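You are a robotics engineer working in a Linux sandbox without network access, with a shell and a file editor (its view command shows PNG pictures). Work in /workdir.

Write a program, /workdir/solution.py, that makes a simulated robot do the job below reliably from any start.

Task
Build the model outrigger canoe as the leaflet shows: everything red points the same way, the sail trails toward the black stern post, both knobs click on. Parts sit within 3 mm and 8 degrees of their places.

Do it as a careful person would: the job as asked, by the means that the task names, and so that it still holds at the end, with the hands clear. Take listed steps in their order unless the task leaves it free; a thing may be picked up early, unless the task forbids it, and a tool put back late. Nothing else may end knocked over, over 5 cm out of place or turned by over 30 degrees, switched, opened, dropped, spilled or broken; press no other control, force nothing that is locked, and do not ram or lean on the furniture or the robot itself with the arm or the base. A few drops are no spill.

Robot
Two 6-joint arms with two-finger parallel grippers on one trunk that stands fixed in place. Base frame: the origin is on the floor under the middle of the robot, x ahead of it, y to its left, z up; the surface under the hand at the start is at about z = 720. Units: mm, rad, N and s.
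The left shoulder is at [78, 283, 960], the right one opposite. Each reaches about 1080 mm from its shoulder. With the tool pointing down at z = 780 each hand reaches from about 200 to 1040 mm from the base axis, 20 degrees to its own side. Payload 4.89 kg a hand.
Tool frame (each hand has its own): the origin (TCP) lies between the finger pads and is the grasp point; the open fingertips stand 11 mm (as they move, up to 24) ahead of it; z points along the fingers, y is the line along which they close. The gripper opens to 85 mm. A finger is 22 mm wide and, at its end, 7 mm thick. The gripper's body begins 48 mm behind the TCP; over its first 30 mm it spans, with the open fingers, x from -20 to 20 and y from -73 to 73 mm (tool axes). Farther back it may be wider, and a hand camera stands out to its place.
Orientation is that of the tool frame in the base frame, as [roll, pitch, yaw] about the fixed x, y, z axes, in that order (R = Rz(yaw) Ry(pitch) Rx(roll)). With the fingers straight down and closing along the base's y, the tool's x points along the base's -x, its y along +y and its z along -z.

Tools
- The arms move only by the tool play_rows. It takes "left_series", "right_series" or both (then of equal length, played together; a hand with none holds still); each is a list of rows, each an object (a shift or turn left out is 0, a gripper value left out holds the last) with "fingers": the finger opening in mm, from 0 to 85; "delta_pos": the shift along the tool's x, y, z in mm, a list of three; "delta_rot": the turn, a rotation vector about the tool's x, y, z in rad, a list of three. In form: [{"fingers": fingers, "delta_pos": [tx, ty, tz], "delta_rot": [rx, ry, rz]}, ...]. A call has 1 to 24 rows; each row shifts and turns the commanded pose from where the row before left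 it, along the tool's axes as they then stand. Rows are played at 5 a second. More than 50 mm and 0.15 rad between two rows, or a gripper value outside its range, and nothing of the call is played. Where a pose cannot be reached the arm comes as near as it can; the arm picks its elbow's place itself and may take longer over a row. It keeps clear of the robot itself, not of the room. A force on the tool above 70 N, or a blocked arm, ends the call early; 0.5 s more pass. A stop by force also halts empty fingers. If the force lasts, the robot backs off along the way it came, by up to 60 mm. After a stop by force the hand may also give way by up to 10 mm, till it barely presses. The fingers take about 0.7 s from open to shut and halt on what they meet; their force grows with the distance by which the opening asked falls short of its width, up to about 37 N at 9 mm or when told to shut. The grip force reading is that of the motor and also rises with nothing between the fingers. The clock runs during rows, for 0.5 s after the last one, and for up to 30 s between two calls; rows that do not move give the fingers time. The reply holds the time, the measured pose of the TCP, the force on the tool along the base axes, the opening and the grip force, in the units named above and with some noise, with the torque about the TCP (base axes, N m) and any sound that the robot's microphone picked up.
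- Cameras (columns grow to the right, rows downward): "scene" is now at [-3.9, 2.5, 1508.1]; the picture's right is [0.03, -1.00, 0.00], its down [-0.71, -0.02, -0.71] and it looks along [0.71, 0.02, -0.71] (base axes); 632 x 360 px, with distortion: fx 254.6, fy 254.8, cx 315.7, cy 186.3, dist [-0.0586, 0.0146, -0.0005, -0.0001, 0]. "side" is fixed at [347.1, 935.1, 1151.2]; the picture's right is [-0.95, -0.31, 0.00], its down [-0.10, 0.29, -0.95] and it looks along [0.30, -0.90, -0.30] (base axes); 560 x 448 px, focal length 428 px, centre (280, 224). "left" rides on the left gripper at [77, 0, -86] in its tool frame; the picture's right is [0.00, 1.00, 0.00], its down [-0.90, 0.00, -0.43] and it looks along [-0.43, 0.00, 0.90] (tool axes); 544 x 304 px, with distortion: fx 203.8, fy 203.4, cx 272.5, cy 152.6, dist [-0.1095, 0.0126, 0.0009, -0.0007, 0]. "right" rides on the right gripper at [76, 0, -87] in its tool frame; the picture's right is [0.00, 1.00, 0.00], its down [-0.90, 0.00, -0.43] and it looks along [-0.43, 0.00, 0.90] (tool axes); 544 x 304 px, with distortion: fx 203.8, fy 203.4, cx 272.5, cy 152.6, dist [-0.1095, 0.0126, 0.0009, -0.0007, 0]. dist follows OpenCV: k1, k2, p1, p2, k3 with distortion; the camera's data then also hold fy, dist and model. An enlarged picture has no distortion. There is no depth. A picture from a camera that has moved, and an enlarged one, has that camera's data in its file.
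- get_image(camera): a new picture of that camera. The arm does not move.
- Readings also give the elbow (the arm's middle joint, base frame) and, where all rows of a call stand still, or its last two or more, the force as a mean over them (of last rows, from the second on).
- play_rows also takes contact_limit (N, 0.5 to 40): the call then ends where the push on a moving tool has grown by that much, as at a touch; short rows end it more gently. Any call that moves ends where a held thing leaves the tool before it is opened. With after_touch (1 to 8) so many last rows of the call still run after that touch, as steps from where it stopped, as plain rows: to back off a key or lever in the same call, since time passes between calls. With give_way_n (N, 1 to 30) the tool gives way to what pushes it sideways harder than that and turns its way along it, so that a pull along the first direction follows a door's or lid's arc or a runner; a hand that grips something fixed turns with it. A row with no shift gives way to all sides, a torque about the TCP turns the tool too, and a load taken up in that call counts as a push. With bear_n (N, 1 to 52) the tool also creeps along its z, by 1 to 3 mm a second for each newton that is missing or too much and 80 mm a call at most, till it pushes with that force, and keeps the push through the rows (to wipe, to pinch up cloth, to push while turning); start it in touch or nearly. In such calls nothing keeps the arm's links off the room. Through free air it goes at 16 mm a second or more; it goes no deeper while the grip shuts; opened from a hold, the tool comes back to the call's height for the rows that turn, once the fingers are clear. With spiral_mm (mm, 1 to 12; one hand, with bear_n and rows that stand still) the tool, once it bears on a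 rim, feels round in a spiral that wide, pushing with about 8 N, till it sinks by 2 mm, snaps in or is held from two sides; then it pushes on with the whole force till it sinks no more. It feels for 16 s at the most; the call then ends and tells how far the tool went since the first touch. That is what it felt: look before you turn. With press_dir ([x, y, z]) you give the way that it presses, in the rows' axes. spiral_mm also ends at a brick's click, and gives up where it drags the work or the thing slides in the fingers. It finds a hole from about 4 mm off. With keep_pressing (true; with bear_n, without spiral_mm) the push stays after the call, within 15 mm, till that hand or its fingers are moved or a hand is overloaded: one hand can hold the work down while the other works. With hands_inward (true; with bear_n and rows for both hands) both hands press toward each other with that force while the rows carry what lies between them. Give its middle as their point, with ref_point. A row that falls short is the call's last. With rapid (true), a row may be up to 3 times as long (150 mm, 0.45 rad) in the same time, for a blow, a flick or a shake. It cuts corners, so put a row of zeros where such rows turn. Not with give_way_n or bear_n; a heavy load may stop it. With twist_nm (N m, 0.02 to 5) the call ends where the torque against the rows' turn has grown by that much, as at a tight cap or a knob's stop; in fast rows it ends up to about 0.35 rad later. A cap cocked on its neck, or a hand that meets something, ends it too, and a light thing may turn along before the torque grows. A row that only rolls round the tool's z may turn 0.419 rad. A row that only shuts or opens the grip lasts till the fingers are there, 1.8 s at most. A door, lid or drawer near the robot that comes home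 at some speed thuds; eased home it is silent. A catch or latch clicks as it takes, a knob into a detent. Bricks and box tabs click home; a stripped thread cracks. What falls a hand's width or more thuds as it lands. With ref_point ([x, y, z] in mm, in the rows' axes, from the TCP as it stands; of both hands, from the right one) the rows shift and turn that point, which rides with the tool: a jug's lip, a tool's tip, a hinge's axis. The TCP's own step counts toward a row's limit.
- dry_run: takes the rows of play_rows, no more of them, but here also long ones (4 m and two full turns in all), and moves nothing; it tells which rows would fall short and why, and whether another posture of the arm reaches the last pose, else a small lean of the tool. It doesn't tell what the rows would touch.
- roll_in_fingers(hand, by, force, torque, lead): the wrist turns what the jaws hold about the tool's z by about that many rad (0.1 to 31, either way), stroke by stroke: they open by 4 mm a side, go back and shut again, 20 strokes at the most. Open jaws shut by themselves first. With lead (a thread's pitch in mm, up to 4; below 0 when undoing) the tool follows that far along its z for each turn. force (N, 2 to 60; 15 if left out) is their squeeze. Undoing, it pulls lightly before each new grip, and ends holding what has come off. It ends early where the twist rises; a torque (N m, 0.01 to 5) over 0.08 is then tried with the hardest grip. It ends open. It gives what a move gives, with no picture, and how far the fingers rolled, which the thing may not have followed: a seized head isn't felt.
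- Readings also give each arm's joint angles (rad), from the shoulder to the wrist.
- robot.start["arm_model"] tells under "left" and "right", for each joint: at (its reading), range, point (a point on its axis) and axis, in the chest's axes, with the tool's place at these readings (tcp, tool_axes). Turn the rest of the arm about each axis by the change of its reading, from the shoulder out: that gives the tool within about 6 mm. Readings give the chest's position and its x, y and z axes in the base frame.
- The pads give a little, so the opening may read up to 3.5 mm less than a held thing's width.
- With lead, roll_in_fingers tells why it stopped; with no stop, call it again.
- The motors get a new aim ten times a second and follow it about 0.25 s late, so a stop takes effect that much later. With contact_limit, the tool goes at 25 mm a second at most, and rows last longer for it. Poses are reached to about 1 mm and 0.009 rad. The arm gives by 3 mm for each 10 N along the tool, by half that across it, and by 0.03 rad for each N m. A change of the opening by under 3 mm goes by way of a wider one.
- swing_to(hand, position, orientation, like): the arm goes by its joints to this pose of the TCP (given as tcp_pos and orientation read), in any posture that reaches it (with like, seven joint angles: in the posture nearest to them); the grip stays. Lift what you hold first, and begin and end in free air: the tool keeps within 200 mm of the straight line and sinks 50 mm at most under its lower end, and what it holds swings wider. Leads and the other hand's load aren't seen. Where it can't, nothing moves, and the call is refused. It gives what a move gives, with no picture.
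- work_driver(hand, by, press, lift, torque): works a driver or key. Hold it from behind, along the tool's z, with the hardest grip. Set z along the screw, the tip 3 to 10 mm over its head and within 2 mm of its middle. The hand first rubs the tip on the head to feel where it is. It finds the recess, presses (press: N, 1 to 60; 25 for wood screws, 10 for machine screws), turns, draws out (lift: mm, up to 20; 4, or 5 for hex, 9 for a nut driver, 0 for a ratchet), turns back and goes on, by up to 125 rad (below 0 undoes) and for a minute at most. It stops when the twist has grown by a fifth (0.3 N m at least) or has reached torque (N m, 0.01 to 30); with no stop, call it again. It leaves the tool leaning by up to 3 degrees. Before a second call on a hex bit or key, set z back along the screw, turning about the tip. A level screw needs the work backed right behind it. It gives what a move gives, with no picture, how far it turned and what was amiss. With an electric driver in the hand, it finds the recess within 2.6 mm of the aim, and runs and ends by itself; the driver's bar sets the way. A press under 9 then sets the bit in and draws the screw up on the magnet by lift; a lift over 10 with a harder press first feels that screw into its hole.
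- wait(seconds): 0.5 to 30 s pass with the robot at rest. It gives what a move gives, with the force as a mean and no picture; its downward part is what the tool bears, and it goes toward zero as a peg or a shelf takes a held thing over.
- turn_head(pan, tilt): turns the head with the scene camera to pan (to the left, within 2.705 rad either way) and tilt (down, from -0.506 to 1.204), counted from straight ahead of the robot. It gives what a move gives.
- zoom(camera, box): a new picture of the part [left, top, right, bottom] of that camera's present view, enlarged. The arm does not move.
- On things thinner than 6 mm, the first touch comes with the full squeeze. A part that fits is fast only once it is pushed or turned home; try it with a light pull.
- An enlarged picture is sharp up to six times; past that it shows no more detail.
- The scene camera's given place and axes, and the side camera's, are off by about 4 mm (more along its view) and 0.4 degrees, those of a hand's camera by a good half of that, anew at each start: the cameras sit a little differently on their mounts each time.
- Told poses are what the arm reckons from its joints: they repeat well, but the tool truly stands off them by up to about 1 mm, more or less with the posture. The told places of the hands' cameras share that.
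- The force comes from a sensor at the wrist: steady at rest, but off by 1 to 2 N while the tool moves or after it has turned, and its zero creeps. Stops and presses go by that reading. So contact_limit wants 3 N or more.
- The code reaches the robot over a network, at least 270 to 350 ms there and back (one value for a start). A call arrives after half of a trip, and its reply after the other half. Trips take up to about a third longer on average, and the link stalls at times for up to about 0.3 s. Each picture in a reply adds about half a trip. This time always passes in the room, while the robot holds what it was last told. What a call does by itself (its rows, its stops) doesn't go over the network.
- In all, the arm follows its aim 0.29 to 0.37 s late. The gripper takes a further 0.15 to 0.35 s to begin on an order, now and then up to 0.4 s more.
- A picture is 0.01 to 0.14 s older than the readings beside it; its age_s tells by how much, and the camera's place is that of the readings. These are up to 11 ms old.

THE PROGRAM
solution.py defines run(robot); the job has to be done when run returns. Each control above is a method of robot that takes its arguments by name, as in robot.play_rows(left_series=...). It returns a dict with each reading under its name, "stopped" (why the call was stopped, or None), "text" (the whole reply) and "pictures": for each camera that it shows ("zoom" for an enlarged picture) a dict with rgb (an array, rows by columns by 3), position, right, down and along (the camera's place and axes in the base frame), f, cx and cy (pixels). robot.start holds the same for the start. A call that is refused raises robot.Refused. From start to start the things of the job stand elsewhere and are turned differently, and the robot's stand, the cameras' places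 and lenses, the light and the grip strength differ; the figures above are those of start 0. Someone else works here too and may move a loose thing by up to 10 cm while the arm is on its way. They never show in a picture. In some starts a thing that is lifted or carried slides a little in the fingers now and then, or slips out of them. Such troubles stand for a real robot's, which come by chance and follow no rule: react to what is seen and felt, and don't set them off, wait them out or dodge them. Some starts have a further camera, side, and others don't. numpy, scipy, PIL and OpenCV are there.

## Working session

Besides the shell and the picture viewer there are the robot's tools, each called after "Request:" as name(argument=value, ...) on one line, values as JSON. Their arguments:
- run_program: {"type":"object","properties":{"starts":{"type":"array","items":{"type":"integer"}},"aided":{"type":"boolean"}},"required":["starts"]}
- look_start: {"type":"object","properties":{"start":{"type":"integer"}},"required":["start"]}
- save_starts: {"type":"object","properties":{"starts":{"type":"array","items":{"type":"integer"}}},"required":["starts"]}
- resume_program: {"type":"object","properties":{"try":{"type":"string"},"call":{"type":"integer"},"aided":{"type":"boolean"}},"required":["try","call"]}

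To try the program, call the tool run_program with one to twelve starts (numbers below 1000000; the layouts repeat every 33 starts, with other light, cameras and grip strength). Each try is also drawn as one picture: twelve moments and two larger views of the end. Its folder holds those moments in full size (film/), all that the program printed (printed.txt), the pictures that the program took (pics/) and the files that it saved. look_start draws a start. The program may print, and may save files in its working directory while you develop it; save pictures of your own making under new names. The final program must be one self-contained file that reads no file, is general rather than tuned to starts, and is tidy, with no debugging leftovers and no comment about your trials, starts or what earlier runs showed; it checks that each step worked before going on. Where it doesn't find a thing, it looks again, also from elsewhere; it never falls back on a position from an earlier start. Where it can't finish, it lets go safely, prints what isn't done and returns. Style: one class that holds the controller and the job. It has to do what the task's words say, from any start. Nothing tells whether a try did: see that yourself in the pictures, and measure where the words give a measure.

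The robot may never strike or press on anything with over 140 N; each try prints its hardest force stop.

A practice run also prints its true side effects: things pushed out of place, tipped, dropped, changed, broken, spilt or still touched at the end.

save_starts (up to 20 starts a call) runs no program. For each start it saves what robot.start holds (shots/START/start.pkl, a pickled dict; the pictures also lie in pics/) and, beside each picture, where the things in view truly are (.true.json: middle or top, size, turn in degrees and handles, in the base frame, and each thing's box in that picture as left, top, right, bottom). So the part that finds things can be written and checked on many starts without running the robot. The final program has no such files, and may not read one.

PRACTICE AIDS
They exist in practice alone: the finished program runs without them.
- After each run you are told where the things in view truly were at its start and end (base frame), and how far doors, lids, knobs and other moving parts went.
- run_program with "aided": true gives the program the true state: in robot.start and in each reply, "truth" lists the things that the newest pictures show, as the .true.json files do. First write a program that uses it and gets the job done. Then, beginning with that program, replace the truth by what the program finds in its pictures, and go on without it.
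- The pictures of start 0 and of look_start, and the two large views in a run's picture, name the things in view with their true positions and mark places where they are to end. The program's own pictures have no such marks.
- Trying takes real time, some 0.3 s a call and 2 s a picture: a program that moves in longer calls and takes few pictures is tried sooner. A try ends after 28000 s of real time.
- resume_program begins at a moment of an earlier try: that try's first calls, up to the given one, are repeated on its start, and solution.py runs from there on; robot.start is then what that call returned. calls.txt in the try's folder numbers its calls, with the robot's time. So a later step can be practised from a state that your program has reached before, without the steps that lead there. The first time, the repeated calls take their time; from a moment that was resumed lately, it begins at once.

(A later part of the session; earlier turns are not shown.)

```bash
cd /workdir && cat dev/dbg.py dev/t_job.py dev/t_fine.py dev/off.py dev/ed.py dev/see.py dev/build.py dev/plan_test.py; ls runs
```

```text
# ================= debugging aids (development builds only)
import pickle, time, os, traceback
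cv2.setNumThreads(1)
np.set_printoptions(suppress=True, precision=1, linewidth=200)
NAMES = {'outrigger float': 'float', 'boom knob': 'knob', 'canoe seat': 'seat', 'canoe hull': 'hull', 'parts block': 'block', 'plug rack': 'rack'}
LOG = None
def log(*a):
    global LOG
    LOG = LOG or open('log.txt', 'w')
    print(*a, file=LOG, flush=True)

class Proxy:
    def __init__(s, robot):
        s.r, s.start, s.Refused, s.n = robot, robot.start, robot.Refused, 0
        s.truth = robot.start.get('truth') or []; s.truth0 = s.truth; s.t = 0; s.pic = None
    def __getattr__(s, name):
        def call(**kw):
            r = getattr(s.r, name)(**kw); s.n += 1
            s.t = r.get('time_s', s.t)
            if r.get('pictures'):
                s.pic = list(r['pictures'].values())[0]
                s.truth = r.get('truth') or []
            if r.get('stopped'): log(f'  [{s.n}] stopped:', r['stopped'])
            for k in r:
                if 'sound' in k or 'heard' in k or 'went' in k or 'microphone' in k: log(f'  [{s.n}]', k, r[k])
            if 'reach' in r.get('text', ''): log(f'  [{s.n}] TEXT', r['text'][:300])
            with open('texts.txt', 'a') as f: print(f'--- {s.n} {name}', {k: v for k, v in kw.items() if 'series' not in k}, '\n' + r.get('text', ''), file=f)
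            return r
        return call

class Debug(CanoeBuilder):
    def __init__(self, robot):
        super().__init__(Proxy(robot)); os.makedirs('v', exist_ok=True)
    def world(self):
        pack = lambda p: p and {k: (v.name if k == 'kind' else v) for k, v in vars(p).items()}
        return dict(state={k: v for k, v in self.state.items() if k != 'pictures'}, aim=dict(self.aim), mount=dict(self.mount), trim=self.trim, table=self.table,
                    fixtures=dict(self.fixtures), loose=[pack(p) for p in self.loose], built={k: pack(p) for k, p in self.built.items()}, held=pack(self.held),
                    lenses={c: {k: (v if k != 'rgb' else v.shape) for k, v in l.items()} for c, l in self.lenses.items()})
    def look(self, camera, points, margin=1.15):
        view = super().look(camera, points, margin)
        view.n = self.robot.n
        pic = {k: v for k, v in self.robot.pic.items() if k != 'rgb'}
        pickle.dump(dict(camera=camera, pic=pic, pose=view.pose, world=self.world(), truth=self.robot.truth, truth0=self.robot.truth0,
                         stack=[f.name for f in traceback.extract_stack()[-6:-1]]), open(f'v/{view.n:03d}.pkl', 'wb'))
        return view
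    def error(self, name, shape, pose, truth):
        c = apply(pose, middle_of(shape))
        d = [c - t['centre'] for t in truth if NAMES.get(t['name'], t['name']) == name]
        return min(d, key=norm) if d else None
    def report(self, tag, truth=None):
        truth = truth or self.robot.truth0
        log(f'[{self.robot.n}] t={self.robot.t:.0f} cpu={time.process_time():.0f}', tag, 'missing', self.missing())
        for name, pose in self.fixtures.items():
            log('   ', name, pose[:3, 3], np.degrees(turn_of(pose)), 'err', self.error(name, FIXTURES[name], pose, truth))
        for p in self.loose:
            log('   ', p.kind.name, apply(p.pose, middle_of(p.kind.shape)), 'up', p.pose[2, :3], 'b %.2f' % p.belief, 'err', self.error(p.kind.name, p.kind.shape, p.pose, truth))
    def at(self): return f'[{self.robot.n} t={self.robot.t:.0f} c={time.process_time():.0f}]'
    def diff(self, a, b, ref=None):
        "b relative to a: shift and turn in the hull's axes (or ref's)"
        R = (self.fixtures['hull'] if ref is None else ref)[:3, :3]
        return '%s %s°' % (np.round(R.T @ (b[:3, 3] - a[:3, 3]), 2).tolist(), np.round(np.degrees(R.T @ turn_of(b @ inv(a))), 1).tolist())
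    def force(self, hand): return np.round(self.fixtures['hull'][:3, :3].T @ self.state[hand + '_contact_force'], 1).tolist()
    def pick(self, route):
        p = route.part
        log(self.at(), 'PICK', p.kind.name, route.hand, 'cost %.1f' % route.cost, route.change and route.change.__name__, 'w', route.width, 'tilt %.0f' % np.degrees(np.arccos(min(1, -route.tool[2, 2]))),
            'at', apply(p.pose, middle_of(p.kind.shape)), 'b %.2f' % p.belief, 'err', self.error(p.kind.name, p.kind.shape, p.pose, self.robot.truth))
        super().pick(route)
    def grasp(self, hand, kind, tool, grip, width):
        h = super().grasp(hand, kind, tool, grip, width)
        log(self.at(), '  grasped', hand, 'w', self.opening(hand), 'miss', self.diff(tool, self.tool(hand)), 'F', self.force(hand))
        return h
    def measure_grip(self, view):
        a = self.held_pose(); f = super().measure_grip(view); k = self.held.kind
        log(self.at(), '  in hand (tool axes)', self.diff(a, self.held_pose(), self.tool(self.held.hand)), 'sup %.2f n %d' % (f.support, f.count), 'w', self.opening(self.held.hand), 'err', self.error(k.name, k.shape, self.held_pose(), self.robot.truth))
        return f
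    def line_up(self, number, turn):
        self.home = super().line_up(number, turn)
        log(self.at(), '  hull shift', self.diff(self.place_of(number) @ turn @ self.held.grip, self.home))
        return self.home
    home = None
    def play(self, hand, rows, **o):
        r = super().play(hand, rows, **o)
        if self.home is not None and self.held: log(self.at(), '    ', {k: v for k, v in o.items() if k != 'press_dir'}, 'off home', self.diff(self.home, self.tool(hand)), 'F', self.force(hand), 'w', self.opening(hand))
        return r
    def verify(self, hand, number):
        self.home = None
        f = super().verify(hand, number); p = self.built[number]
        log(self.at(), '  VERIFY', self.diff(p.pose, f.pose), 'b %.2f seen %.2f' % (f.belief, f.seen), 'goal-truth', self.error(p.kind.name, p.kind.shape, p.pose, self.robot.truth))
        return f
def run(robot):
    b = Debug(robot)
    try:
        b.prepare(); b.report('prepared'); log('table', b.table)
        for n in range(len(STEPS)):
            log(b.at(), 'STEP', n, STEPS[n][0]); b.build(n)
        for h in SIDE: b.park(h)
        print('done')
    except Exception:
        log(traceback.format_exc()); print(traceback.format_exc()[-300:])
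def run(robot):
    import os
    print(os.cpu_count(), {k:v for k,v in os.environ.items() if 'THREAD' in k})
    b = Debug(robot); b.fixtures['hull'] = frame((5000, 0, 720)); b.keep_out = lambda: []
    rng = np.random.default_rng(1)
    for hand in SIDE: b.park(hand)
    for k in range(6):
        hand = 'left' if k < 3 else 'right'
        if k == 3: b.park('left')
        goal = frame((rng.uniform(620, 800), rng.uniform(-80, 80), 900), Z * rng.uniform(-1.5, 1.5)) @ axes_frame((0, 0, 0), Y, np.array([rng.uniform(0, .3), 0, -1]))
        b.travel(hand, frame(Z * 30) @ goal); log('travel', b.diff(frame(Z * 30) @ goal, b.tool(hand)))
        b.glide(hand, goal); log(' down', b.diff(goal, b.tool(hand)))
        b.play(hand, [{}] * 3); log(' wait', b.diff(goal, b.tool(hand)))
        if k % 3 == 0:
            for i in range(5):
                b.glide(hand, b.aim[hand] @ inv(b.tool(hand)) @ goal); log('  integ', b.diff(goal, b.tool(hand)), 'aim', b.diff(goal, b.aim[hand]))
        elif k % 3 == 1:
            for i in range(5):
                a = b.aim[hand] @ inv(b.tool(hand)) @ goal
                b.follow(hand, [frame(Z * 6) @ a, frame(Z * 3) @ a, a, a]); log('  hop', b.diff(goal, b.tool(hand)), 'aim', b.diff(goal, b.aim[hand]))
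        else:
            for i in range(5):
                a = b.aim[hand] @ inv(b.tool(hand)) @ goal if i else goal
                b.follow(hand, [frame((0, 3, 4)) @ a @ frame(turn=(.015, .015, .015))] * 2 + [a, a]); log('  wiggle', b.diff(goal, b.tool(hand)), 'aim', b.diff(goal, b.aim[hand]))
        for i in range(3):
            goal = frame(Z * -6) @ goal; b.feel(hand, frame(Z * -6) @ b.aim[hand], (1.5, 4)[k % 2], 8); log('  feel', b.diff(goal, b.tool(hand)))
"offline helpers: load the fragments as class Builder"
import glob,pickle,sys,time,os
sys.path.insert(0,'/workdir/dev')
from mont import mont
_src=''.join(open(f).read() for f in sorted(glob.glob('/workdir/src/*.py')))
if 'class CanoeBuilder' not in _src: _src=open('/workdir/src/00_head.py').read()+'class CanoeBuilder:\n'+''.join(open(f).read() for f in sorted(glob.glob('/workdir/src/2*.py')))
open('/tmp/_all.py','w').write(_src); exec(compile(_src,'/tmp/_all.py','exec'))
np.set_printoptions(suppress=True,precision=2,linewidth=200)
def bare():
    b=CanoeBuilder.__new__(CanoeBuilder); b.random=np.random.default_rng(0); return b
def told(p): return axes_frame(p['position'],np.array(p['down']),np.array(p['along']))
NAMES={'outrigger float':'float','boom knob':'knob','canoe seat':'seat'}
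def true_pose(t):
    n=NAMES.get(t['name'],t['name']); sh={'canoe hull':HULL,'parts block':BLOCK,'leaflet':LEAFLET,'plug rack':RACK}.get(n) or SHAPES.get(n)
    if sh is None: return n,None,[]
    R=frame(t['centre'],Z*np.radians(t['yaw'])); m=frame(-middle_of(sh))
    if t['tilt']>60: return n,sh,[R@frame(turn=a*np.pi/2)@m for a in (X,-X,Y)]
    return n,sh,[R@frame(turn=Y*np.radians(t['tilt'])*(-1 if n=='sail' else 1))@m]
def draw(b,view,items,scale=2,crop=True,size=None,text=None):
    im=cv2.resize((view.level[:,:,::-1]**.8*255).astype(np.uint8),None,fx=scale,fy=scale,interpolation=cv2.INTER_CUBIC); A=[]
    for k,(sh,T) in enumerate(items):
        px=b.outline(view,sh,T,items[:k]+items[k+1:])[1]; px=np.rint((px+.5)*scale-.5).astype(int); A.append(px)
        im[px[:,1],px[:,0]]=(0,255,0) if k==0 else (255,128,0)
    if crop and len(A[0]):
        lo=np.maximum(A[0].min(0)-25,0); hi=A[0].max(0)+25; im=im[lo[1]:hi[1],lo[0]:hi[0]].copy()
    if size:
        k=min(size[0]/im.shape[1],size[1]/im.shape[0])
        if abs(k-1)>.15 and scale==2: return draw(b,view,items,min(2*k,6)*1.001,crop,size,text)
        im=im[:size[1],:size[0]].copy()
    if text: cv2.putText(im,text,(2,12),0,.42,(0,0,0),3); cv2.putText(im,text,(2,12),0,.42,(0,255,255),1)
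    return im

def unpack(p):
    if p is None: return None
    return SimpleNamespace(**{k:(KINDS[v] if k=='kind' else v) for k,v in p.items()})
def restore(w):
    b=bare()
    for k in ('state','aim','mount','trim','table','fixtures'): setattr(b,k,w[k])
    b.loose=[unpack(p) for p in w['loose']]; b.built={k:unpack(p) for k,p in w['built'].items()}; b.held=unpack(w['held'])
    b.lenses={c:{k:(np.zeros(v,np.uint8) if k=='rgb' else v) for k,v in l.items()} for c,l in w['lenses'].items()}
    for k,v in w.get('extra',{}).items(): setattr(b,k,v)
    return b
def load(run,n):
    "-> builder (as before that view was used), view, record"
    run=run if '/' in run else glob.glob(f'/workdir/runs/{run}')[0]
    d=pickle.load(open(f'{run}/v/{n:03d}.pkl','rb')); b=restore(d['world'])
    L=sorted(int(os.path.basename(f)[:-4]) for f in glob.glob(run+'/v/*.pkl'))
    pic=dict(d['pic'],rgb=cv2.imread(sorted(glob.glob(run+'/pics/*_zoom.png'),key=lambda f:int(os.path.basename(f).split('_')[0]))[-len(L):][L.index(n)])[:,:,::-1].copy())
    v=b.make_view(pic,d['pose'])
    for hand in SIDE:
        if hand==d['camera'] or norm(b.tool(hand)[:3,3]-d['pose'][:3,3])<300: v.blinds.append((finger_shape(b.opening(hand)),b.tool(hand)))
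    return b,v,d
def views(run):
    run=glob.glob(f'/workdir/runs/{run}')[0]
    return [int(os.path.basename(f)[:-4]) for f in sorted(glob.glob(run+'/v/*.pkl'))]
def show(b,v,scale=1.5,text=None):
    im=cv2.resize((v.level[:,:,::-1]**.8*255).astype(np.uint8),None,fx=scale,fy=scale,interpolation=cv2.INTER_CUBIC)
    for p in [*b.loose,*b.built.values()]:
        px=b.outline(v,p.kind.shape,p.pose,[])[1]; px=np.rint((px+.5)*scale-.5).astype(int)
        if len(px):
            im[px[:,1],px[:,0]]=(0,255,0)
            if p in [q for q in b.loose if q is p]:
                for c,t in (((0,0,0),3),((0,255,255),1)): cv2.putText(im,'%s %.2f'%(p.kind.name[:5],p.belief),tuple(int(a) for a in px.min(0)-(5,3)),0,.36,c,t)
    for n,T in b.fixtures.items():
        px=b.outline(v,FIXTURES[n],T,[])[1]; px=np.rint((px+.5)*scale-.5).astype(int); im[px[:,1],px[:,0]]=(255,128,0)
    if text:
        for c,t in (((0,0,0),3),((255,255,255),1)): cv2.putText(im,text,(2,12),0,.42,c,t)
    return im
_load=load
def load(run,n):
    "old runs: rebuild the rigid camera mount"
    b,v,d=_load(run,n)
    if isinstance(b.trim,dict):
        for m in views(run)[7:9]:
            if m<n:
                c,w,e=_load(run,m); h=e['camera']; b.mount=dict(b.mount); b.mount[h]=inv(c.tool(h))@c.told_pose(e['pic'])@b.trim[h]
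        if d['camera'] in SIDE: v.pose=b.tool(d['camera'])@b.mount[d['camera']]
        b.trim=b.trim['scene']
        for k,p in b.built.items(): p.pose=b.place_of(k)
    return b,v,d
def dd(a,b_,R=None):
    R=(a if R is None else R)[:3,:3]
    return '%s %s°'%(np.round(R.T@(b_[:3,3]-a[:3,3]),1).tolist(),np.round(np.degrees(R.T@turn_of(b_@inv(a))),1).tolist())
import re,glob
def _which(test):
    fs=[f for f in sorted(glob.glob('/workdir/src/*.py')) if test(open(f).read())]; assert len(fs)==1,fs; return fs[0]
def sub(a,b,f=None):
    f=f or _which(lambda s:a in s); s=open(f).read(); assert s.count(a)==1,(f,a,s.count(a)); open(f,'w').write(s.replace(a,b))
def method(name,new,f=None):
    pat=r'^    def %s\(.*?(?=^    (?:def |@|# ---)|^\ndef |\Z)'%name
    f=f or _which(lambda s:re.search(pat,s,re.S|re.M)); s=open(f).read(); m=re.search(pat,s,re.S|re.M)
    new=new.strip('\n')
    open(f,'w').write(s[:m.start()]+(new+('\n\n' if m.end()<len(s) else '\n') if new else '')+s[m.end():])
"python3 dev/see.py RUN scale cols n n n ... : views with the world as known after them"
exec(open('/workdir/dev/off.py').read())
run=sys.argv[1]; L=views(run); ims=[]
for n in map(int,sys.argv[4:]):
    b,v,d=load(run,n); b2=load(run,L[min(L.index(n)+1,len(L)-1)])[0]
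    ims.append(show(b2,v,float(sys.argv[2]),f"{n} {d['stack'][-1]}"))
if ims: mont(ims,'/tmp/m.png',int(sys.argv[3]))
else: print([(n,load(run,n)[2]['stack'][-1]) for n in L])
"python3 dev/build.py [extra.py ...]  -> solution.py (no argument: the clean program)"
import glob,sys
src=''.join(open(f).read() for f in sorted(glob.glob('/workdir/src/*.py')))
for f in sys.argv[1:]: src+='\n\n'+open(f).read()
compile(src,'solution.py','exec')
open('/workdir/solution.py','w').write(src)
print(len(src.splitlines()),'lines')
"plans all steps on the seen layouts from the truth"
exec(open('/workdir/dev/off.py').read())
import json
def world(s):
    T=[]
    for f in glob.glob(f'/workdir/shots/{s}/pics/*.true.json'):
        for t in json.load(open(f))['things']:
            if not any(t['name']==u['name'] and t['centre']==u['centre'] for u in T): T.append(t)
    st=pickle.load(open(f'/workdir/shots/{s}/start.pkl','rb'))
    b=CanoeBuilder(SimpleNamespace(start=st))
    h=[t for t in T if t['name']=='canoe hull']; g=[t for t in T if t['name']=='green coral']
    c=np.array(h[0]['centre'][:2])+(50,0) if h else np.array(g[0]['centre'][:2])+(126,487) if g else {4:(835,-80),19:(835,-80)}[s]
    H=frame((*c,720),-Z*QUARTER); b.fixtures=dict(hull=H,leaflet=H@frame((0,135,0)),rack=H@frame((515,-45,0)))
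    for t in T:
        n,sh,P=true_pose(t)
        if n=='parts block': b.fixtures['block']=frame((*t['centre'][:2],720),Z*np.radians(t['yaw']))
        if n in KINDS:
            P=P[0]
            if t['foot_top_z'][0]<722: P[2,3]+=720-apply(P,corners_of(sh))[:,2].min()
            b.loose.append(SimpleNamespace(kind=KINDS[n],pose=P,belief=1))
    return b
if __name__=='__main__':
  for s in map(int,sys.argv[1:]):
    b=world(s); out=[]; t0=time.time()
    for k,(n,_) in enumerate(STEPS):
        R=[r for p in b.candidates(n) for r in b.routes(p,k)]
        if R:
            r=min(R,key=lambda r:r.cost); b.forget(r.part)
            out.append('%s %s%s %.0f/%d/%d'%(n[:4],r.hand[0],('' if not r.change else '*' if r.change==b.set_down else '>')+('~' if r.opening>opening_for(r.width) else ''),r.cost,np.degrees(np.arccos(min(1,-r.tool[2,2]))),r.width))
        else: out.append(n.upper()+(' NONE' if b.candidates(n) else '?'))
        b.built[k]=SimpleNamespace(kind=KINDS[n],pose=b.place_of(k))
    print(s,'|'.join(out),'%.0fs'%(time.time()-t0),flush=True)
001_start0
003_start0
004_start0
005_start0
006_start17
007_start1
007_start10
007_start12
007_start14
007_start19
007_start9
008_start0
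008_start1
008_start14
008_start3
009_start10
009_start6
010_start6
```

View /workdir/start0/pics/000_scene.png

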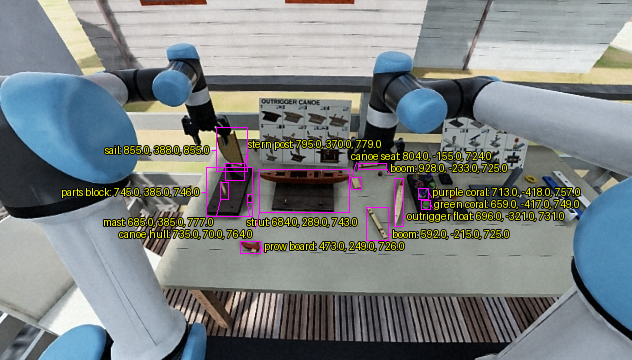

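```bash
cd /workdir && cat runs/009_start6/log.txt | cut -c1-220; cat runs/010_start6/log.txt | cut -c1-150 | head -70
```

```text
  [22] stopped: stopped in row 15 (right hand): the force on the tool changed by as much as was asked; the commanded pose now lies on the row's line, as far along as the tool got
[32] t=129 cpu=93 prepared missing []
    hull [784.4  19.9 719.4] [ -0.    0.  -90.1] err [-0.5 -0.  -0.3]
    block [749.8 332.6 719.4] [ -0.1  -0.1 -90. ] err [-1.2 -1.3 -0.6]
    rack [ 738.6 -495.8  719.3] [  0.    0.1 -90. ] err None
    leaflet [932.6  20.2 719.5] [ -0.1   0.  -90.2] err None
    mast [686.  331.2 777. ] up [-0. -0.  1.] b 0.87 err [-5.  -2.8  0. ]
    stern post [796.6 316.4 778.2] up [-0.  0.  1.] b 0.53 err [-4.4 -2.6 -0.8]
    sail [856.9 335.  855.5] up [0. 0. 1.] b 0.66 err [-4.1 -2.   0.5]
    prow board [689.2 419.8 725.7] up [-0.  1.  0.] b 0.56 err [-2.8 -1.2 -0.3]
    strut [807.3 445.3 742.3] up [ 0. -0.  1.] b 0.67 err [-2.7 -0.7 -0.7]
    boom [ 703.6 -235.3  724.4] up [0. 0. 1.] b 0.66 err [-3.4  1.7 -0.6]
    float [ 776.  -343.5  730.7] up [-0. -0.  1.] b 0.89 err [-1.   0.5 -0.3]
    knob [ 763.6 -395.6  728.3] up [-0. -0.  1.] b 0.81 err [-0.4  0.4  0.3]
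    strut [463.1 270.6 742.4] up [-0. -0.  1.] b 0.73 err [ 0.1 -0.4 -0.6]
    boom [601.5 -78.2 724.1] up [-0. -0.  1.] b 0.79 err [ 2.5 -0.2 -0.9]
    knob [ 632.9 -401.4  728.1] up [0. 0. 1.] b 0.93 err [-1.1  0.6  0.1]
    knob [863.  295.5 750.9] up [-1.  0. -0.] b 0.26 err [ 99.  691.5  22.9]
    seat [871.4 -83.6 723.8] up [ 0. -0.  1.] b 0.48 err [ 3.4 -0.6 -0.2]
    strut [858.5 318.3 748.8] up [-1. -0.  0.] b 0.28 err [  48.5 -127.7    5.8]
table 719.3733453712346
[32 t=129 c=93] STEP 0 float
[36 t=164 c=98] PICK float right cost 0.7 None w 25 tilt 1 at [ 776.4 -344.4  731.6] b 0.90 err [-0.6 -0.4  0.6]
[39 t=176 c=98]   grasped right w 25.0 miss [-0.37, 0.36, -0.09] [-0.2, 0.2, 0.2]° F [-0.0, 0.5, 0.6]
[43 t=184 c=98]   in hand (tool axes) [0.23, -0.96, -0.43] [-0.1, 1.0, 0.1]° sup 0.90 n 176 w 25.0 err [-1.2  0.4  0.6]
[43 t=184 c=99]   hull shift [-0.05, -0.47, 1.53] [0.0, 0.0, -0.1]°
[44 t=187 c=99]      {} off home [-0.95, -0.18, 10.96] [-0.1, -0.3, 0.1]° F [0.7, 0.6, -1.0] w 25.0
  [45] stopped: stopped in row 10 (right hand): the force on the tool changed by as much as was asked; the commanded pose now lies on the row's line, as far along as the tool got
[45 t=190 c=99]      {'contact_limit': 8} off home [-0.25, 0.12, 0.96] [-0.1, -0.3, 0.1]° F [-0.3, 0.5, 1.8] w 25.0
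  [46] stopped: stopped in row 8 (right hand): the force on the tool changed by as much as was asked; the commanded pose now lies on the row's line, as far along as the tool got
[46 t=192 c=99]      {'contact_limit': 12} off home [-0.25, 0.12, 0.96] [-0.1, -0.3, 0.1]° F [-0.1, 0.2, 0.6] w 25.0
[47 t=194 c=99]      {} off home [-0.25, 0.12, 0.96] [-0.1, -0.3, 0.1]° F [0.1, -0.2, -0.2] w 25.0
[48 t=195 c=99]      {} off home [-0.25, 0.12, 0.96] [-0.1, -0.3, 0.1]° F [0.0, -0.3, -0.3] w 32.8
[50 t=198 c=99]   VERIFY [-0.99, -0.48, 3.74] [0.0, 1.4, 0.0]° b 0.94 seen 0.96 goal-truth [-0.6  0.  -1.5]
[50 t=198 c=99] STEP 1 strut
[53 t=205 c=101] PICK strut right cost 3.0 None w 15 tilt 0 at [462.6 270.1 742.2] b 0.78 err [-0.4 -0.9 -0.8]
[56 t=212 c=101]   grasped right w 14.8 miss [-1.08, 0.45, 0.24] [-0.0, 0.1, -0.0]° F [-0.1, -0.2, 0.1]
[60 t=220 c=101]   in hand (tool axes) [0.04, -1.01, -0.46] [0.0, 0.6, 0.0]° sup 0.57 n 171 w 14.8 err [-1.4 -0.5 -0.1]
[60 t=220 c=101]   hull shift [0.84, -0.27, -0.19] [0.0, 0.0, 0.3]°
[61 t=222 c=101]      {} off home [-0.07, 0.6, 14.42] [-0.2, 0.1, -0.3]° F [0.4, -0.1, -0.1] w 14.8
  [62] stopped: stopped in row 13 (right hand): the force on the tool changed by as much as was asked; the commanded pose now lies on the row's line, as far along as the tool got
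[62 t=225 c=101]      {'contact_limit': 8} off home [-0.07, 0.5, 1.42] [-0.2, 0.2, -0.3]° F [-0.1, -0.2, 1.0] w 14.8
  [63] stopped: stopped in row 7 (right hand): the force on the tool changed by as much as was asked; the commanded pose now lies on the row's line, as far along as the tool got
[63 t=228 c=101]      {'contact_limit': 12} off home [-0.17, 0.6, 1.42] [-0.2, 0.2, -0.3]° F [-0.2, -0.5, 1.2] w 14.8
[64 t=229 c=101]      {} off home [-0.17, 0.6, 1.42] [-0.2, 0.1, -0.3]° F [-0.3, -0.3, -0.1] w 14.8
[65 t=231 c=101]      {} off home [-0.17, 0.6, 1.42] [-0.2, 0.1, -0.3]° F [-0.2, -0.4, -0.1] w 22.6
[67 t=233 c=101]   VERIFY [0.05, 0.07, 1.69] [0.1, -0.4, -0.7]° b 0.71 seen 1.00 goal-truth [-1.6  0.  -1.6]
[67 t=233 c=101] STEP 2 strut
[71 t=245 c=102] PICK strut left cost 2.6 None w 15 tilt 10 at [810.9 446.1 742.3] b 0.69 err [ 0.9  0.1 -0.7]
[74 t=251 c=102]   grasped left w 14.8 miss [0.82, -0.18, 0.76] [-0.1, -0.4, 0.0]° F [0.1, -0.3, -0.3]
[78 t=259 c=103]   in hand (tool axes) [0.0, 0.0, 0.0] [0.0, -0.0, 0.0]° sup 0.42 n 183 w 14.8 err [-0.4 -0.5 -1. ]
[78 t=259 c=103]   hull shift [-3.59, 1.86, -0.38] [0.0, -0.0, -0.2]°
[79 t=262 c=103]      {} off home [1.18, -0.54, 16.01] [-0.0, -0.1, 0.3]° F [0.0, -0.7, -0.3] w 14.8
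  [80] stopped: stopped in row 7 (left hand): the force on the tool changed by as much as was asked; the commanded pose now lies on the row's line, as far along as the tool got
[80 t=264 c=103]      {'contact_limit': 8} off home [0.28, -0.54, 12.71] [-0.0, -0.2, 0.3]° F [1.0, 0.6, 1.2] w 14.8
  [81] the left tool went since the first touch [-2.3, -2.1, -2.5]
[81 t=282 c=103]      {'bear_n': 12, 'spiral_mm': 3} off home [2.29, -2.63, 9.91] [0.4, -0.2, -0.3]° F [-1.4, 1.0, 6.8] w 14.8
  [82] stopped: stopped in row 4 (left hand): it sank and bears again, or is held from two sides; the commanded pose is now the measured one
  [82] the left tool went since the first touch [0.7, -0.5, -11.2]
[82 t=288 c=103]      {'bear_n': 12, 'spiral_mm': 3} off home [2.99, -2.03, -0.99] [-0.1, -3.2, 0.1]° F [0.1, 0.5, 1.0] w 14.8
  [83] stopped: stopped in row 8 (left hand): the force on the tool changed by as much as was asked; the commanded pose now lies on the row's line, as far along as the tool got
[83 t=290 c=103]      {'contact_limit': 12} off home [2.89, -1.73, -1.19] [-0.1, -3.4, 0.1]° F [-0.1, -0.1, 1.4] w 14.8
[84 t=291 c=103]      {} off home [2.99, -1.63, -1.19] [-0.1, -3.4, 0.1]° F [-0.1, -0.4, 0.8] w 14.8
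[85 t=293 c=103]      {} off home [2.99, -1.63, -1.09] [-0.1, -3.4, 0.1]° F [0.1, -0.1, 0.4] w 22.6
[87 t=296 c=103]   VERIFY [-1.3, 1.59, 1.84] [0.2, 1.1, 0.6]° b 0.57 seen 1.00 goal-truth [-0.4 -2.  -0.6]
[87 t=296 c=103] STEP 3 boom
[89 t=300 c=105] PICK boom left cost 1.6 None w 14 tilt 0 at [599.9 -78.6 724.7] b 0.91 err [ 0.9 -0.6 -0.3]
[92 t=308 c=105]   grasped left w 14.0 miss [-0.34, -0.39, -1.11] [-0.2, 0.1, 0.1]° F [0.2, 0.0, -0.3]
[96 t=316 c=105]   in hand (tool axes) [0.07, 0.16, -0.84] [0.0, 0.6, -0.2]° sup 0.83 n 231 w 14.0 err [-0.6 -0.3  0.8]
[96 t=316 c=105]   hull shift [0.7, 0.55, 0.74] [0.0, 0.0, 0.2]°
[97 t=319 c=105]      {} off home [-0.3, -0.33, 24.12] [0.1, 0.4, 0.1]° F [0.5, 1.5, 1.7] w 14.0
  [98] stopped: stopped in row 17 (left hand): the force on the tool changed by as much as was asked; the commanded pose now lies on the row's line, as far along as the tool got
[98 t=323 c=105]      {'contact_limit': 8} off home [-0.2, -0.23, 7.02] [-0.3, 0.3, 0.1]° F [0.3, -0.3, 0.6] w 14.0
  [99] stopped: stopped in row 4 (left hand): it sank and bears again, or is held from two sides; the commanded pose is now the measured one
  [99] the left tool went since the first touch [-1.1, -2.6, -8.1]
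[99 t=338 c=105]      {'bear_n': 12, 'spiral_mm': 3} off home [2.5, -1.22, -1.08] [2.4, 0.5, -2.5]° F [0.0, -0.5, 1.4] w 14.0
  [100] stopped: stopped in row 8 (left hand): the force on the tool changed by as much as was asked; the commanded pose now lies on the row's line, as far along as the tool got
[100 t=340 c=105]      {'contact_limit': 12} off home [2.6, -0.92, -1.08] [2.4, 0.5, -2.5]° F [-0.3, -0.5, 1.4] w 14.0
[101 t=342 c=105]      {} off home [2.6, -0.92, -1.08] [2.4, 0.5, -2.5]° F [-0.9, -0.1, 0.7] w 14.0
[102 t=344 c=105]      {} off home [2.6, -0.92, -1.08] [2.4, 0.5, -2.5]° F [-0.4, 0.3, -0.2] w 21.8
[104 t=346 c=105]   VERIFY [3.07, -0.03, 2.37] [-0.6, 0.1, -1.8]° b 0.77 seen 0.98 goal-truth [-0.9  3.  -1.6]
[104 t=346 c=105] STEP 4 boom
[108 t=358 c=107] PICK boom right cost 1.5 None w 14 tilt 0 at [ 707.5 -237.   724.8] b 0.90 err [ 0.5  0.  -0.2]
[111 t=366 c=107]   grasped right w 14.0 miss [-0.3, -0.88, -1.8] [0.4, -0.4, 0.6]° F [0.2, -0.2, 0.4]
[115 t=374 c=107]   in hand (tool axes) [0.86, 0.01, -0.21] [0.0, 0.1, -0.2]° sup 0.80 n 228 w 14.0 err [ 0.4 -0.4  0.3]
[115 t=374 c=108]   hull shift [2.57, 0.86, 0.45] [-0.0, -0.0, -0.3]°
[116 t=376 c=108]      {} off home [-0.52, -1.96, 23.08] [0.1, -0.2, 0.3]° F [0.0, -0.1, -0.1] w 14.0
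  [117] stopped: stopped in row 5 (right hand): the force on the tool changed by as much as was asked; the commanded pose now lies on the row's line, as far along as the tool got
[117 t=378 c=108]      {'contact_limit': 8} off home [-0.72, -1.86, 21.68] [0.1, -0.2, 0.3]° F [-0.1, 0.1, 1.4] w 14.0
  [118] stopped: stopped in row 4 (right hand): it sank and bears again, or is held from two sides; the commanded pose is now the measured one
  [118] the right tool went since the first touch [2.0, -3.0, -7.1]
[118 t=386 c=108]      {'bear_n': 12, 'spiral_mm': 3} off home [2.27, -0.06, 14.28] [-2.5, 0.3, -0.2]° F [0.8, 1.0, 2.6] w 14.0
  [119] the right tool went since the first touch [0.3, -1.4, -3.5]
[119 t=404 c=108]      {'bear_n': 12, 'spiral_mm': 3} off home [3.47, 0.55, 10.68] [-2.5, 0.5, -4.4]° F [-2.7, 2.5, 6.0] w 14.0
  [120] stopped: stopped in row 8 (right hand): the force on the tool changed by as much as was asked; the commanded pose now lies on the row's line, as far along as the tool got
[120 t=406 c=108]      {'contact_limit': 12} off home [4.17, 0.25, 10.48] [-2.0, 0.4, -3.8]° F [0.2, 1.1, 2.3] w 14.0
[121 t=409 c=108]      {} off home [0.07, -0.77, 51.28] [-0.7, -0.2, -0.2]° F [0.3, -0.4, -7.1] w 14.4
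Traceback (most recent call last):
  File "solution.py", line 1535, in run
    log(b.at(), 'STEP', n, STEPS[n][0]); b.build(n)
                                         ~~~~~~~^^^
  File "solution.py", line 1435, in build
    return self.insert(number)
           ~~~~~~~~~~~^^^^^^^^
  File "solution.py", line 1404, in insert
    raise RuntimeError(f"the {kind.name} does not go home")
RuntimeError: the boom does not go home

travel [-0.43, 0.13, 0.1] [-0.0, 0.2, 0.2]°
 down [-0.63, 0.33, 0.1] [0.1, -0.1, 0.2]°
 wait [-0.63, 0.33, 0.1] [0.1, -0.1, 0.2]°
  integ [0.57, -0.67, 0.0] [0.1, -0.1, -0.3]° aim [0.63, -0.33, -0.1] [-0.1, 0.1, -0.2]°
  integ [0.47, 0.33, 0.2] [0.0, -0.1, 0.2]° aim [0.05, 0.34, -0.1] [-0.1, 0.1, 0.1]°
  integ [-0.63, 0.43, 0.2] [0.0, -0.1, 0.2]° aim [-0.42, 0.02, -0.3] [-0.1, 0.2, -0.1]°
  integ [-0.33, -0.47, -0.8] [-0.0, 0.5, -0.4]° aim [0.2, -0.41, -0.5] [-0.1, 0.3, -0.3]°
  integ [0.27, 0.23, 0.1] [0.1, -0.1, 0.2]° aim [0.53, 0.07, 0.3] [-0.1, -0.1, 0.1]°
  feel [0.47, 0.13, 0.5] [0.1, -0.1, 0.2]°
  feel [0.27, 0.23, 1.0] [0.1, -0.1, 0.2]°
  feel [0.37, 0.23, 1.1] [0.1, -0.1, 0.2]°
travel [-0.33, 0.27, -0.4] [0.2, -0.1, -0.0]°
 down [-0.03, 0.17, 0.5] [0.2, -0.1, -0.0]°
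 wait [-0.03, 0.17, 0.5] [0.2, -0.1, -0.0]°
  hop [-0.13, 0.07, -0.1] [-0.3, -0.2, -0.1]° aim [0.03, -0.17, -0.5] [-0.2, 0.1, 0.0]°
  hop [-0.03, -0.03, 0.3] [0.1, 0.4, -0.1]° aim [0.16, -0.24, -0.4] [0.1, 0.3, 0.1]°
  hop [-0.03, -0.13, -0.6] [0.2, -0.1, -0.0]° aim [0.19, -0.2, -0.7] [0.0, -0.1, 0.2]°
  hop [-0.03, 0.07, 0.2] [-0.3, -0.2, -0.1]° aim [0.22, -0.07, -0.1] [-0.2, -0.0, 0.2]°
  hop [-0.23, -0.33, 0.2] [0.2, -0.1, 0.5]° aim [0.25, -0.14, -0.3] [0.1, 0.1, 0.3]°
  feel [-0.23, -0.73, 0.1] [0.2, -0.1, 0.5]°
  feel [-0.33, -0.23, -0.5] [0.2, -0.0, 0.5]°
  feel [-0.33, -0.43, 0.0] [0.2, -0.1, 0.5]°
travel [-0.83, -0.81, 0.2] [0.1, 0.1, 0.1]°
 down [-0.83, -0.41, -0.2] [0.1, 0.1, 0.1]°
 wait [-0.83, -0.41, 0.0] [0.1, 0.1, 0.1]°
  wiggle [-0.93, 0.09, -0.2] [0.1, 0.0, 0.1]° aim [0.0, 0.0, 0.0] [0.0, 0.0, -0.0]°
  wiggle [0.27, -0.71, -0.3] [-0.1, 0.0, -0.1]° aim [0.93, -0.09, 0.2] [-0.1, -0.0, -0.1]°
  wiggle [-0.13, 0.19, 0.2] [0.0, -0.1, 0.1]° aim [0.65, 0.62, 0.5] [-0.0, -0.1, -0.1]°
  wiggle [0.07, -0.11, 0.2] [-0.1, -0.0, -0.1]° aim [0.78, 0.43, 0.3] [-0.1, 0.0, -0.1]°
  wiggle [-0.23, -0.31, -0.3] [0.0, -0.1, -0.0]° aim [0.71, 0.54, 0.1] [0.1, 0.0, -0.0]°
  feel [0.27, -0.41, 0.1] [0.0, -0.1, -0.0]°
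  feel [0.07, -0.21, 0.0] [0.0, -0.1, -0.0]°
  feel [0.27, -0.21, -0.3] [0.0, -0.1, -0.0]°
travel [-0.35, 0.55, 0.5] [-0.1, 0.0, 0.1]°
 down [-0.25, 0.35, 0.4] [-0.1, 0.0, 0.1]°
 wait [-0.25, 0.35, 0.4] [-0.1, 0.0, 0.1]°
  integ [-0.25, 0.35, 0.4] [-0.1, 0.0, 0.1]° aim [0.25, -0.35, -0.4] [0.1, -0.0, -0.1]°
  integ [0.85, -0.35, -0.4] [0.2, -0.0, -0.3]° aim [0.5, -0.7, -0.8] [0.2, -0.0, -0.3]°
  integ [-0.25, -0.65, -0.2] [0.2, -0.0, -0.3]° aim [-0.35, -0.35, -0.4] [-0.0, -0.0, -0.0]°
  integ [-0.45, -0.05, 0.0] [-0.4, 0.0, 0.3]° aim [-0.1, 0.3, -0.21] [-0.3, -0.0, 0.2]°
  integ [0.35, 0.15, 0.2] [0.0, 0.1, -0.1]° aim [0.35, 0.35, -0.2] [0.1, -0.1, -0.1]°
  feel [0.35, 0.35, 0.5] [0.0, 0.1, -0.1]°
  feel [0.25, 0.25, 0.0] [0.0, 0.1, -0.1]°
  feel [0.25, 0.15, -0.2] [0.0, 0.1, -0.1]°
travel [0.17, 0.4, -0.3] [0.0, 0.1, 0.2]°
 down [-0.13, 0.4, -0.3] [0.0, 0.1, 0.3]°
 wait [-0.03, 0.4, -0.2] [0.0, 0.1, 0.3]°
  hop [-0.23, -0.4, 0.4] [0.0, -0.4, -0.2]° aim [0.03, -0.4, 0.2] [-0.0, -0.1, -0.3]°
  hop [0.27, -0.5, 0.1] [0.0, 0.1, -0.2]° aim [0.25, -0.0, -0.2] [-0.1, 0.2, -0.1]°
  hop [0.37, 0.3, -0.5] [0.0, 0.1, 0.2]° aim [-0.02, 0.49, -0.3] [-0.1, 0.1, 0.2]°
  hop [-0.43, 0.5, 0.3] [0.0, 0.1, 0.2]° aim [-0.4, 0.19, 0.2] [-0.1, -0.0, -0.1]°
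  hop [0.37, -0.6, -0.2] [0.0, 0.1, -0.2]° aim [0.03, -0.31, -0.1] [-0.1, -0.1, -0.3]°
  feel [0.27, -0.5, 0.5] [-0.1, 0.2, -0.2]°
  feel [0.37, -0.5, -0.4] [0.0, 0.1, -0.2]°
  feel [0.57, -0.4, 0.2] [-0.1, 0.2, -0.2]°
travel [0.43, -0.47, -0.3] [-0.1, -0.1, -0.1]°
 down [0.63, -0.07, 0.1] [-0.1, -0.2, -0.2]°
 wait [0.63, -0.07, 0.2] [-0.1, -0.1, -0.2]°
  wiggle [0.63, 0.13, 0.3] [-0.0, -0.2, 0.0]° aim [0.0, 0.0, 0.0] [0.0, 0.0, 0.0]°
  wiggle [-0.37, -0.27, -0.3] [-0.0, 0.3, 0.0]° aim [-0.64, -0.13, -0.3] [0.0, 0.2, -0.0]°
  wiggle [0.33, -0.27, 0.6] [0.1, -0.2, 0.2]° aim [-0.27, 0.13, 0.0] [0.1, -0.1, -0.1]°
  wiggle [-0.27, -0.27, -0.4] [0.0, 0.3, -0.2]° aim [-0.6, 0.4, -0.6] [-0.0, 0.1, -0.3]°
  wiggle [-0.27, 0.83, 0.3] [0.1, -0.3, -0.0]° aim [-0.34, 0.66, -0.2] [-0.1, -0.1, -0.1]°
  feel [-0.57, 0.83, -0.2] [0.1, -0.2, -0.0]°
  feel [-0.77, 0.73, -0.5] [0.1, -0.2, -0.0]°
  feel [-0.47, 0.93, 0.1] [0.1, -0.3, -0.0]°
```

```bash
cd /workdir && grep -v "^left_\|^right_\|^chest\|^head\|^time_s" runs/009_start6/texts.txt | grep -v "^---" | cut -c1-400 | sed 's/[0-9.-]\+/N/g' | sort | uniq -c | sort -rn | head -20; ls pics data; ls runs/009_start6
```

```text
     54 right joints allow a turn about the tool's z of: [N, N]
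     38 left joints allow a turn about the tool's z of: [N, N]
     27 N times; it has an f, cx and cy of its own
      7 stopped in row N (right hand): the force on the tool changed by as much as was asked; the commanded pose now lies on the row's line, as far along as the tool got
      4 stopped in row N (left hand): the force on the tool changed by as much as was asked; the commanded pose now lies on the row's line, as far along as the tool got
      3 the left tool went since the first touch: [N, N, N]
      2 the right tool went since the first touch: [N, N, N]
      2 stopped in row N (left hand): it sank and bears again, or is held from two sides; the commanded pose is now the measured one
      1 taken
      1 stopped in row N (right hand): it sank and bears again, or is held from two sides; the commanded pose is now the measured one
data:
cap17.pkl
cap17c.pkl
fits.pkl
sv1.pkl
sv10.pkl
sv12.pkl
sv14.pkl
sv19.pkl
sv9.pkl

pics:
calls.txt
film
film.png
log.txt
pics
printed.txt
solution.py
texts.txt
v
```

```bash
cd /workdir && sed -n 1,30p runs/010_start6/texts.txt | cut -c1-200; grep -E "^---|left_tcp_pos|left_orientation" runs/010_start6/texts.txt | paste - - - | cut -c1-160 | sed -n 1,40p
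```

```text
--- 1 play_rows {} 
time_s: 2.5
left_tcp_pos: [499.5, 599.9, 989.5]
left_orientation: [3.141, 0.0, -2.77]
left_contact_force: [-0.7, 0.2, -0.4]
left_ft_torque: [-0.03, -0.11, 0.0]
left_grip_width: 85.0
left_gripper_force: 0.1
left_joint angles: [-0.674, -0.012, 0.0, 1.984, 1.972, 1.571, -0.302]
left_elbow: [59.9, 411.0, 1384.9]
right_tcp_pos: [599.1, -157.2, 1032.9]
right_orientation: [3.141, 0.0, 3.141]
right_contact_force: [0.5, -0.2, 0.4]
right_ft_torque: [0.0, 0.1, 0.01]
right_grip_width: 85.0
right_gripper_force: 0.0
right_joint angles: [0.229, 0.25, 0.0, 1.571, 1.82, 1.571, 0.229]
right_elbow: [161.1, -388.9, 1372.0]
left joints allow a turn about the tool's z of: [2.618, -3.316]
chest position: [-0.1, -0.1, 959.9]
chest axes: [[1.0, 0.0001, 0.0], [-0.0001, 1.0, 0.0], [0.0, 0.0, 1.0]]
head pan, tilt: [0.059, 0.78]
--- 2 play_rows {} 
time_s: 6.1
left_tcp_pos: [499.8, 599.8, 989.5]
left_orientation: [3.14, -0.002, -2.77]
left_contact_force: [-0.4, 0.5, -0.7]
left_ft_torque: [-0.08, -0.08, 0.0]
left_grip_width: 85.0
left_gripper_force: 0.0
--- 1 play_rows {} 	left_tcp_pos: [499.5, 599.9, 989.5]	left_orientation: [3.141, 0.0, -2.77]
--- 2 play_rows {} 	left_tcp_pos: [499.8, 599.8, 989.5]	left_orientation: [3.14, -0.002, -2.77]
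--- 3 play_rows {} 	left_tcp_pos: [711.7, 72.2, 930.1]	left_orientation: [-3.138, 0.276, 2.079]
--- 4 play_rows {} 	left_tcp_pos: [711.5, 72.4, 900.1]	left_orientation: [3.14, 0.277, 2.077]
--- 5 play_rows {} 	left_tcp_pos: [711.5, 72.4, 900.1]	left_orientation: [3.14, 0.277, 2.077]
--- 6 play_rows {} 	left_tcp_pos: [712.7, 71.4, 900.0]	left_orientation: [3.14, 0.277, 2.068]
--- 7 play_rows {} 	left_tcp_pos: [712.6, 72.4, 900.2]	left_orientation: [3.14, 0.278, 2.077]
--- 8 play_rows {} 	left_tcp_pos: [711.5, 72.5, 900.2]	left_orientation: [3.14, 0.278, 2.077]
--- 9 play_rows {} 	left_tcp_pos: [711.8, 71.6, 899.2]	left_orientation: [-3.134, 0.274, 2.07]
--- 10 play_rows {} 	left_tcp_pos: [712.4, 72.3, 900.1]	left_orientation: [3.139, 0.277, 2.077]
--- 11 play_rows {'contact_limit': 8} 	left_tcp_pos: [712.6, 72.2, 894.5]	left_orientation: [3.139, 0.277, 2.077]
--- 12 play_rows {'contact_limit': 8} 	left_tcp_pos: [712.4, 72.3, 889.0]	left_orientation: [3.139, 0.277, 2.077]
--- 13 play_rows {'contact_limit': 8} 	left_tcp_pos: [712.5, 72.3, 883.1]	left_orientation: [3.139, 0.277, 2.077]
--- 14 play_rows {} 	left_tcp_pos: [675.8, -12.0, 929.6]	left_orientation: [3.141, 0.126, -2.159]
--- 15 play_rows {} 	left_tcp_pos: [676.1, -12.1, 900.5]	left_orientation: [3.141, 0.126, -2.159]
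--- 16 play_rows {} 	left_tcp_pos: [676.1, -12.1, 900.5]	left_orientation: [3.141, 0.126, -2.159]
--- 17 play_rows {} 	left_tcp_pos: [676.0, -12.2, 899.9]	left_orientation: [-3.136, 0.119, -2.159]
--- 18 play_rows {} 	left_tcp_pos: [676.1, -12.3, 900.3]	left_orientation: [3.135, 0.12, -2.161]
--- 19 play_rows {} 	left_tcp_pos: [676.1, -12.4, 899.4]	left_orientation: [3.141, 0.126, -2.159]
--- 20 play_rows {} 	left_tcp_pos: [676.1, -12.2, 900.2]	left_orientation: [-3.136, 0.119, -2.159]
--- 21 play_rows {} 	left_tcp_pos: [675.9, -12.6, 900.2]	left_orientation: [-3.141, 0.126, -2.15]
--- 22 play_rows {'contact_limit': 8} 	left_tcp_pos: [675.9, -13.0, 894.1]	left_orientation: [-3.141, 0.126, -2.15]
--- 23 play_rows {'contact_limit': 8} 	left_tcp_pos: [675.8, -12.5, 887.5]	left_orientation: [3.14, 0.126, -2.15]
--- 24 play_rows {'contact_limit': 8} 	left_tcp_pos: [675.8, -12.7, 882.0]	left_orientation: [-3.141, 0.126, -2.15]
--- 25 play_rows {} 	left_tcp_pos: [718.1, -76.4, 930.2]	left_orientation: [3.139, 0.159, -2.38]
--- 26 play_rows {} 	left_tcp_pos: [718.1, -76.0, 899.8]	left_orientation: [3.139, 0.159, -2.38]
--- 27 play_rows {} 	left_tcp_pos: [718.1, -76.0, 900.0]	left_orientation: [3.139, 0.159, -2.38]
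--- 28 play_rows {} 	left_tcp_pos: [718.0, -75.5, 899.8]	left_orientation: [3.14, 0.161, -2.379]
--- 29 play_rows {} 	left_tcp_pos: [719.2, -76.3, 899.7]	left_orientation: [3.142, 0.159, -2.382]
--- 30 play_rows {} 	left_tcp_pos: [718.8, -75.4, 900.2]	left_orientation: [-3.141, 0.161, -2.38]
--- 31 play_rows {} 	left_tcp_pos: [719.0, -75.7, 900.2]	left_orientation: [-3.14, 0.159, -2.383]
--- 32 play_rows {} 	left_tcp_pos: [718.7, -75.9, 899.7]	left_orientation: [-3.141, 0.161, -2.381]
--- 33 play_rows {'contact_limit': 8} 	left_tcp_pos: [719.2, -76.0, 894.1]	left_orientation: [-3.141, 0.161, -2.381]
--- 34 play_rows {'contact_limit': 8} 	left_tcp_pos: [719.0, -75.8, 888.0]	left_orientation: [-3.141, 0.161, -2.381]
--- 35 play_rows {'contact_limit': 8} 	left_tcp_pos: [719.2, -75.8, 881.7]	left_orientation: [-3.141, 0.161, -2.381]
--- 36 play_rows {} 	left_tcp_pos: [499.5, 599.7, 989.4]	left_orientation: [-3.138, -0.004, -1.187]
--- 37 play_rows {} 	left_tcp_pos: [499.5, 599.7, 989.4]	left_orientation: [-3.138, -0.004, -1.187]
--- 38 play_rows {} 	left_tcp_pos: [499.7, 599.5, 989.4]	left_orientation: [-3.138, -0.004, -1.187]
--- 39 play_rows {} 	left_tcp_pos: [499.7, 599.5, 989.4]	left_orientation: [-3.138, -0.004, -1.187]
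--- 40 play_rows {} 	left_tcp_pos: [499.7, 599.5, 989.4]	left_orientation: [-3.138, -0.004, -1.187]
```

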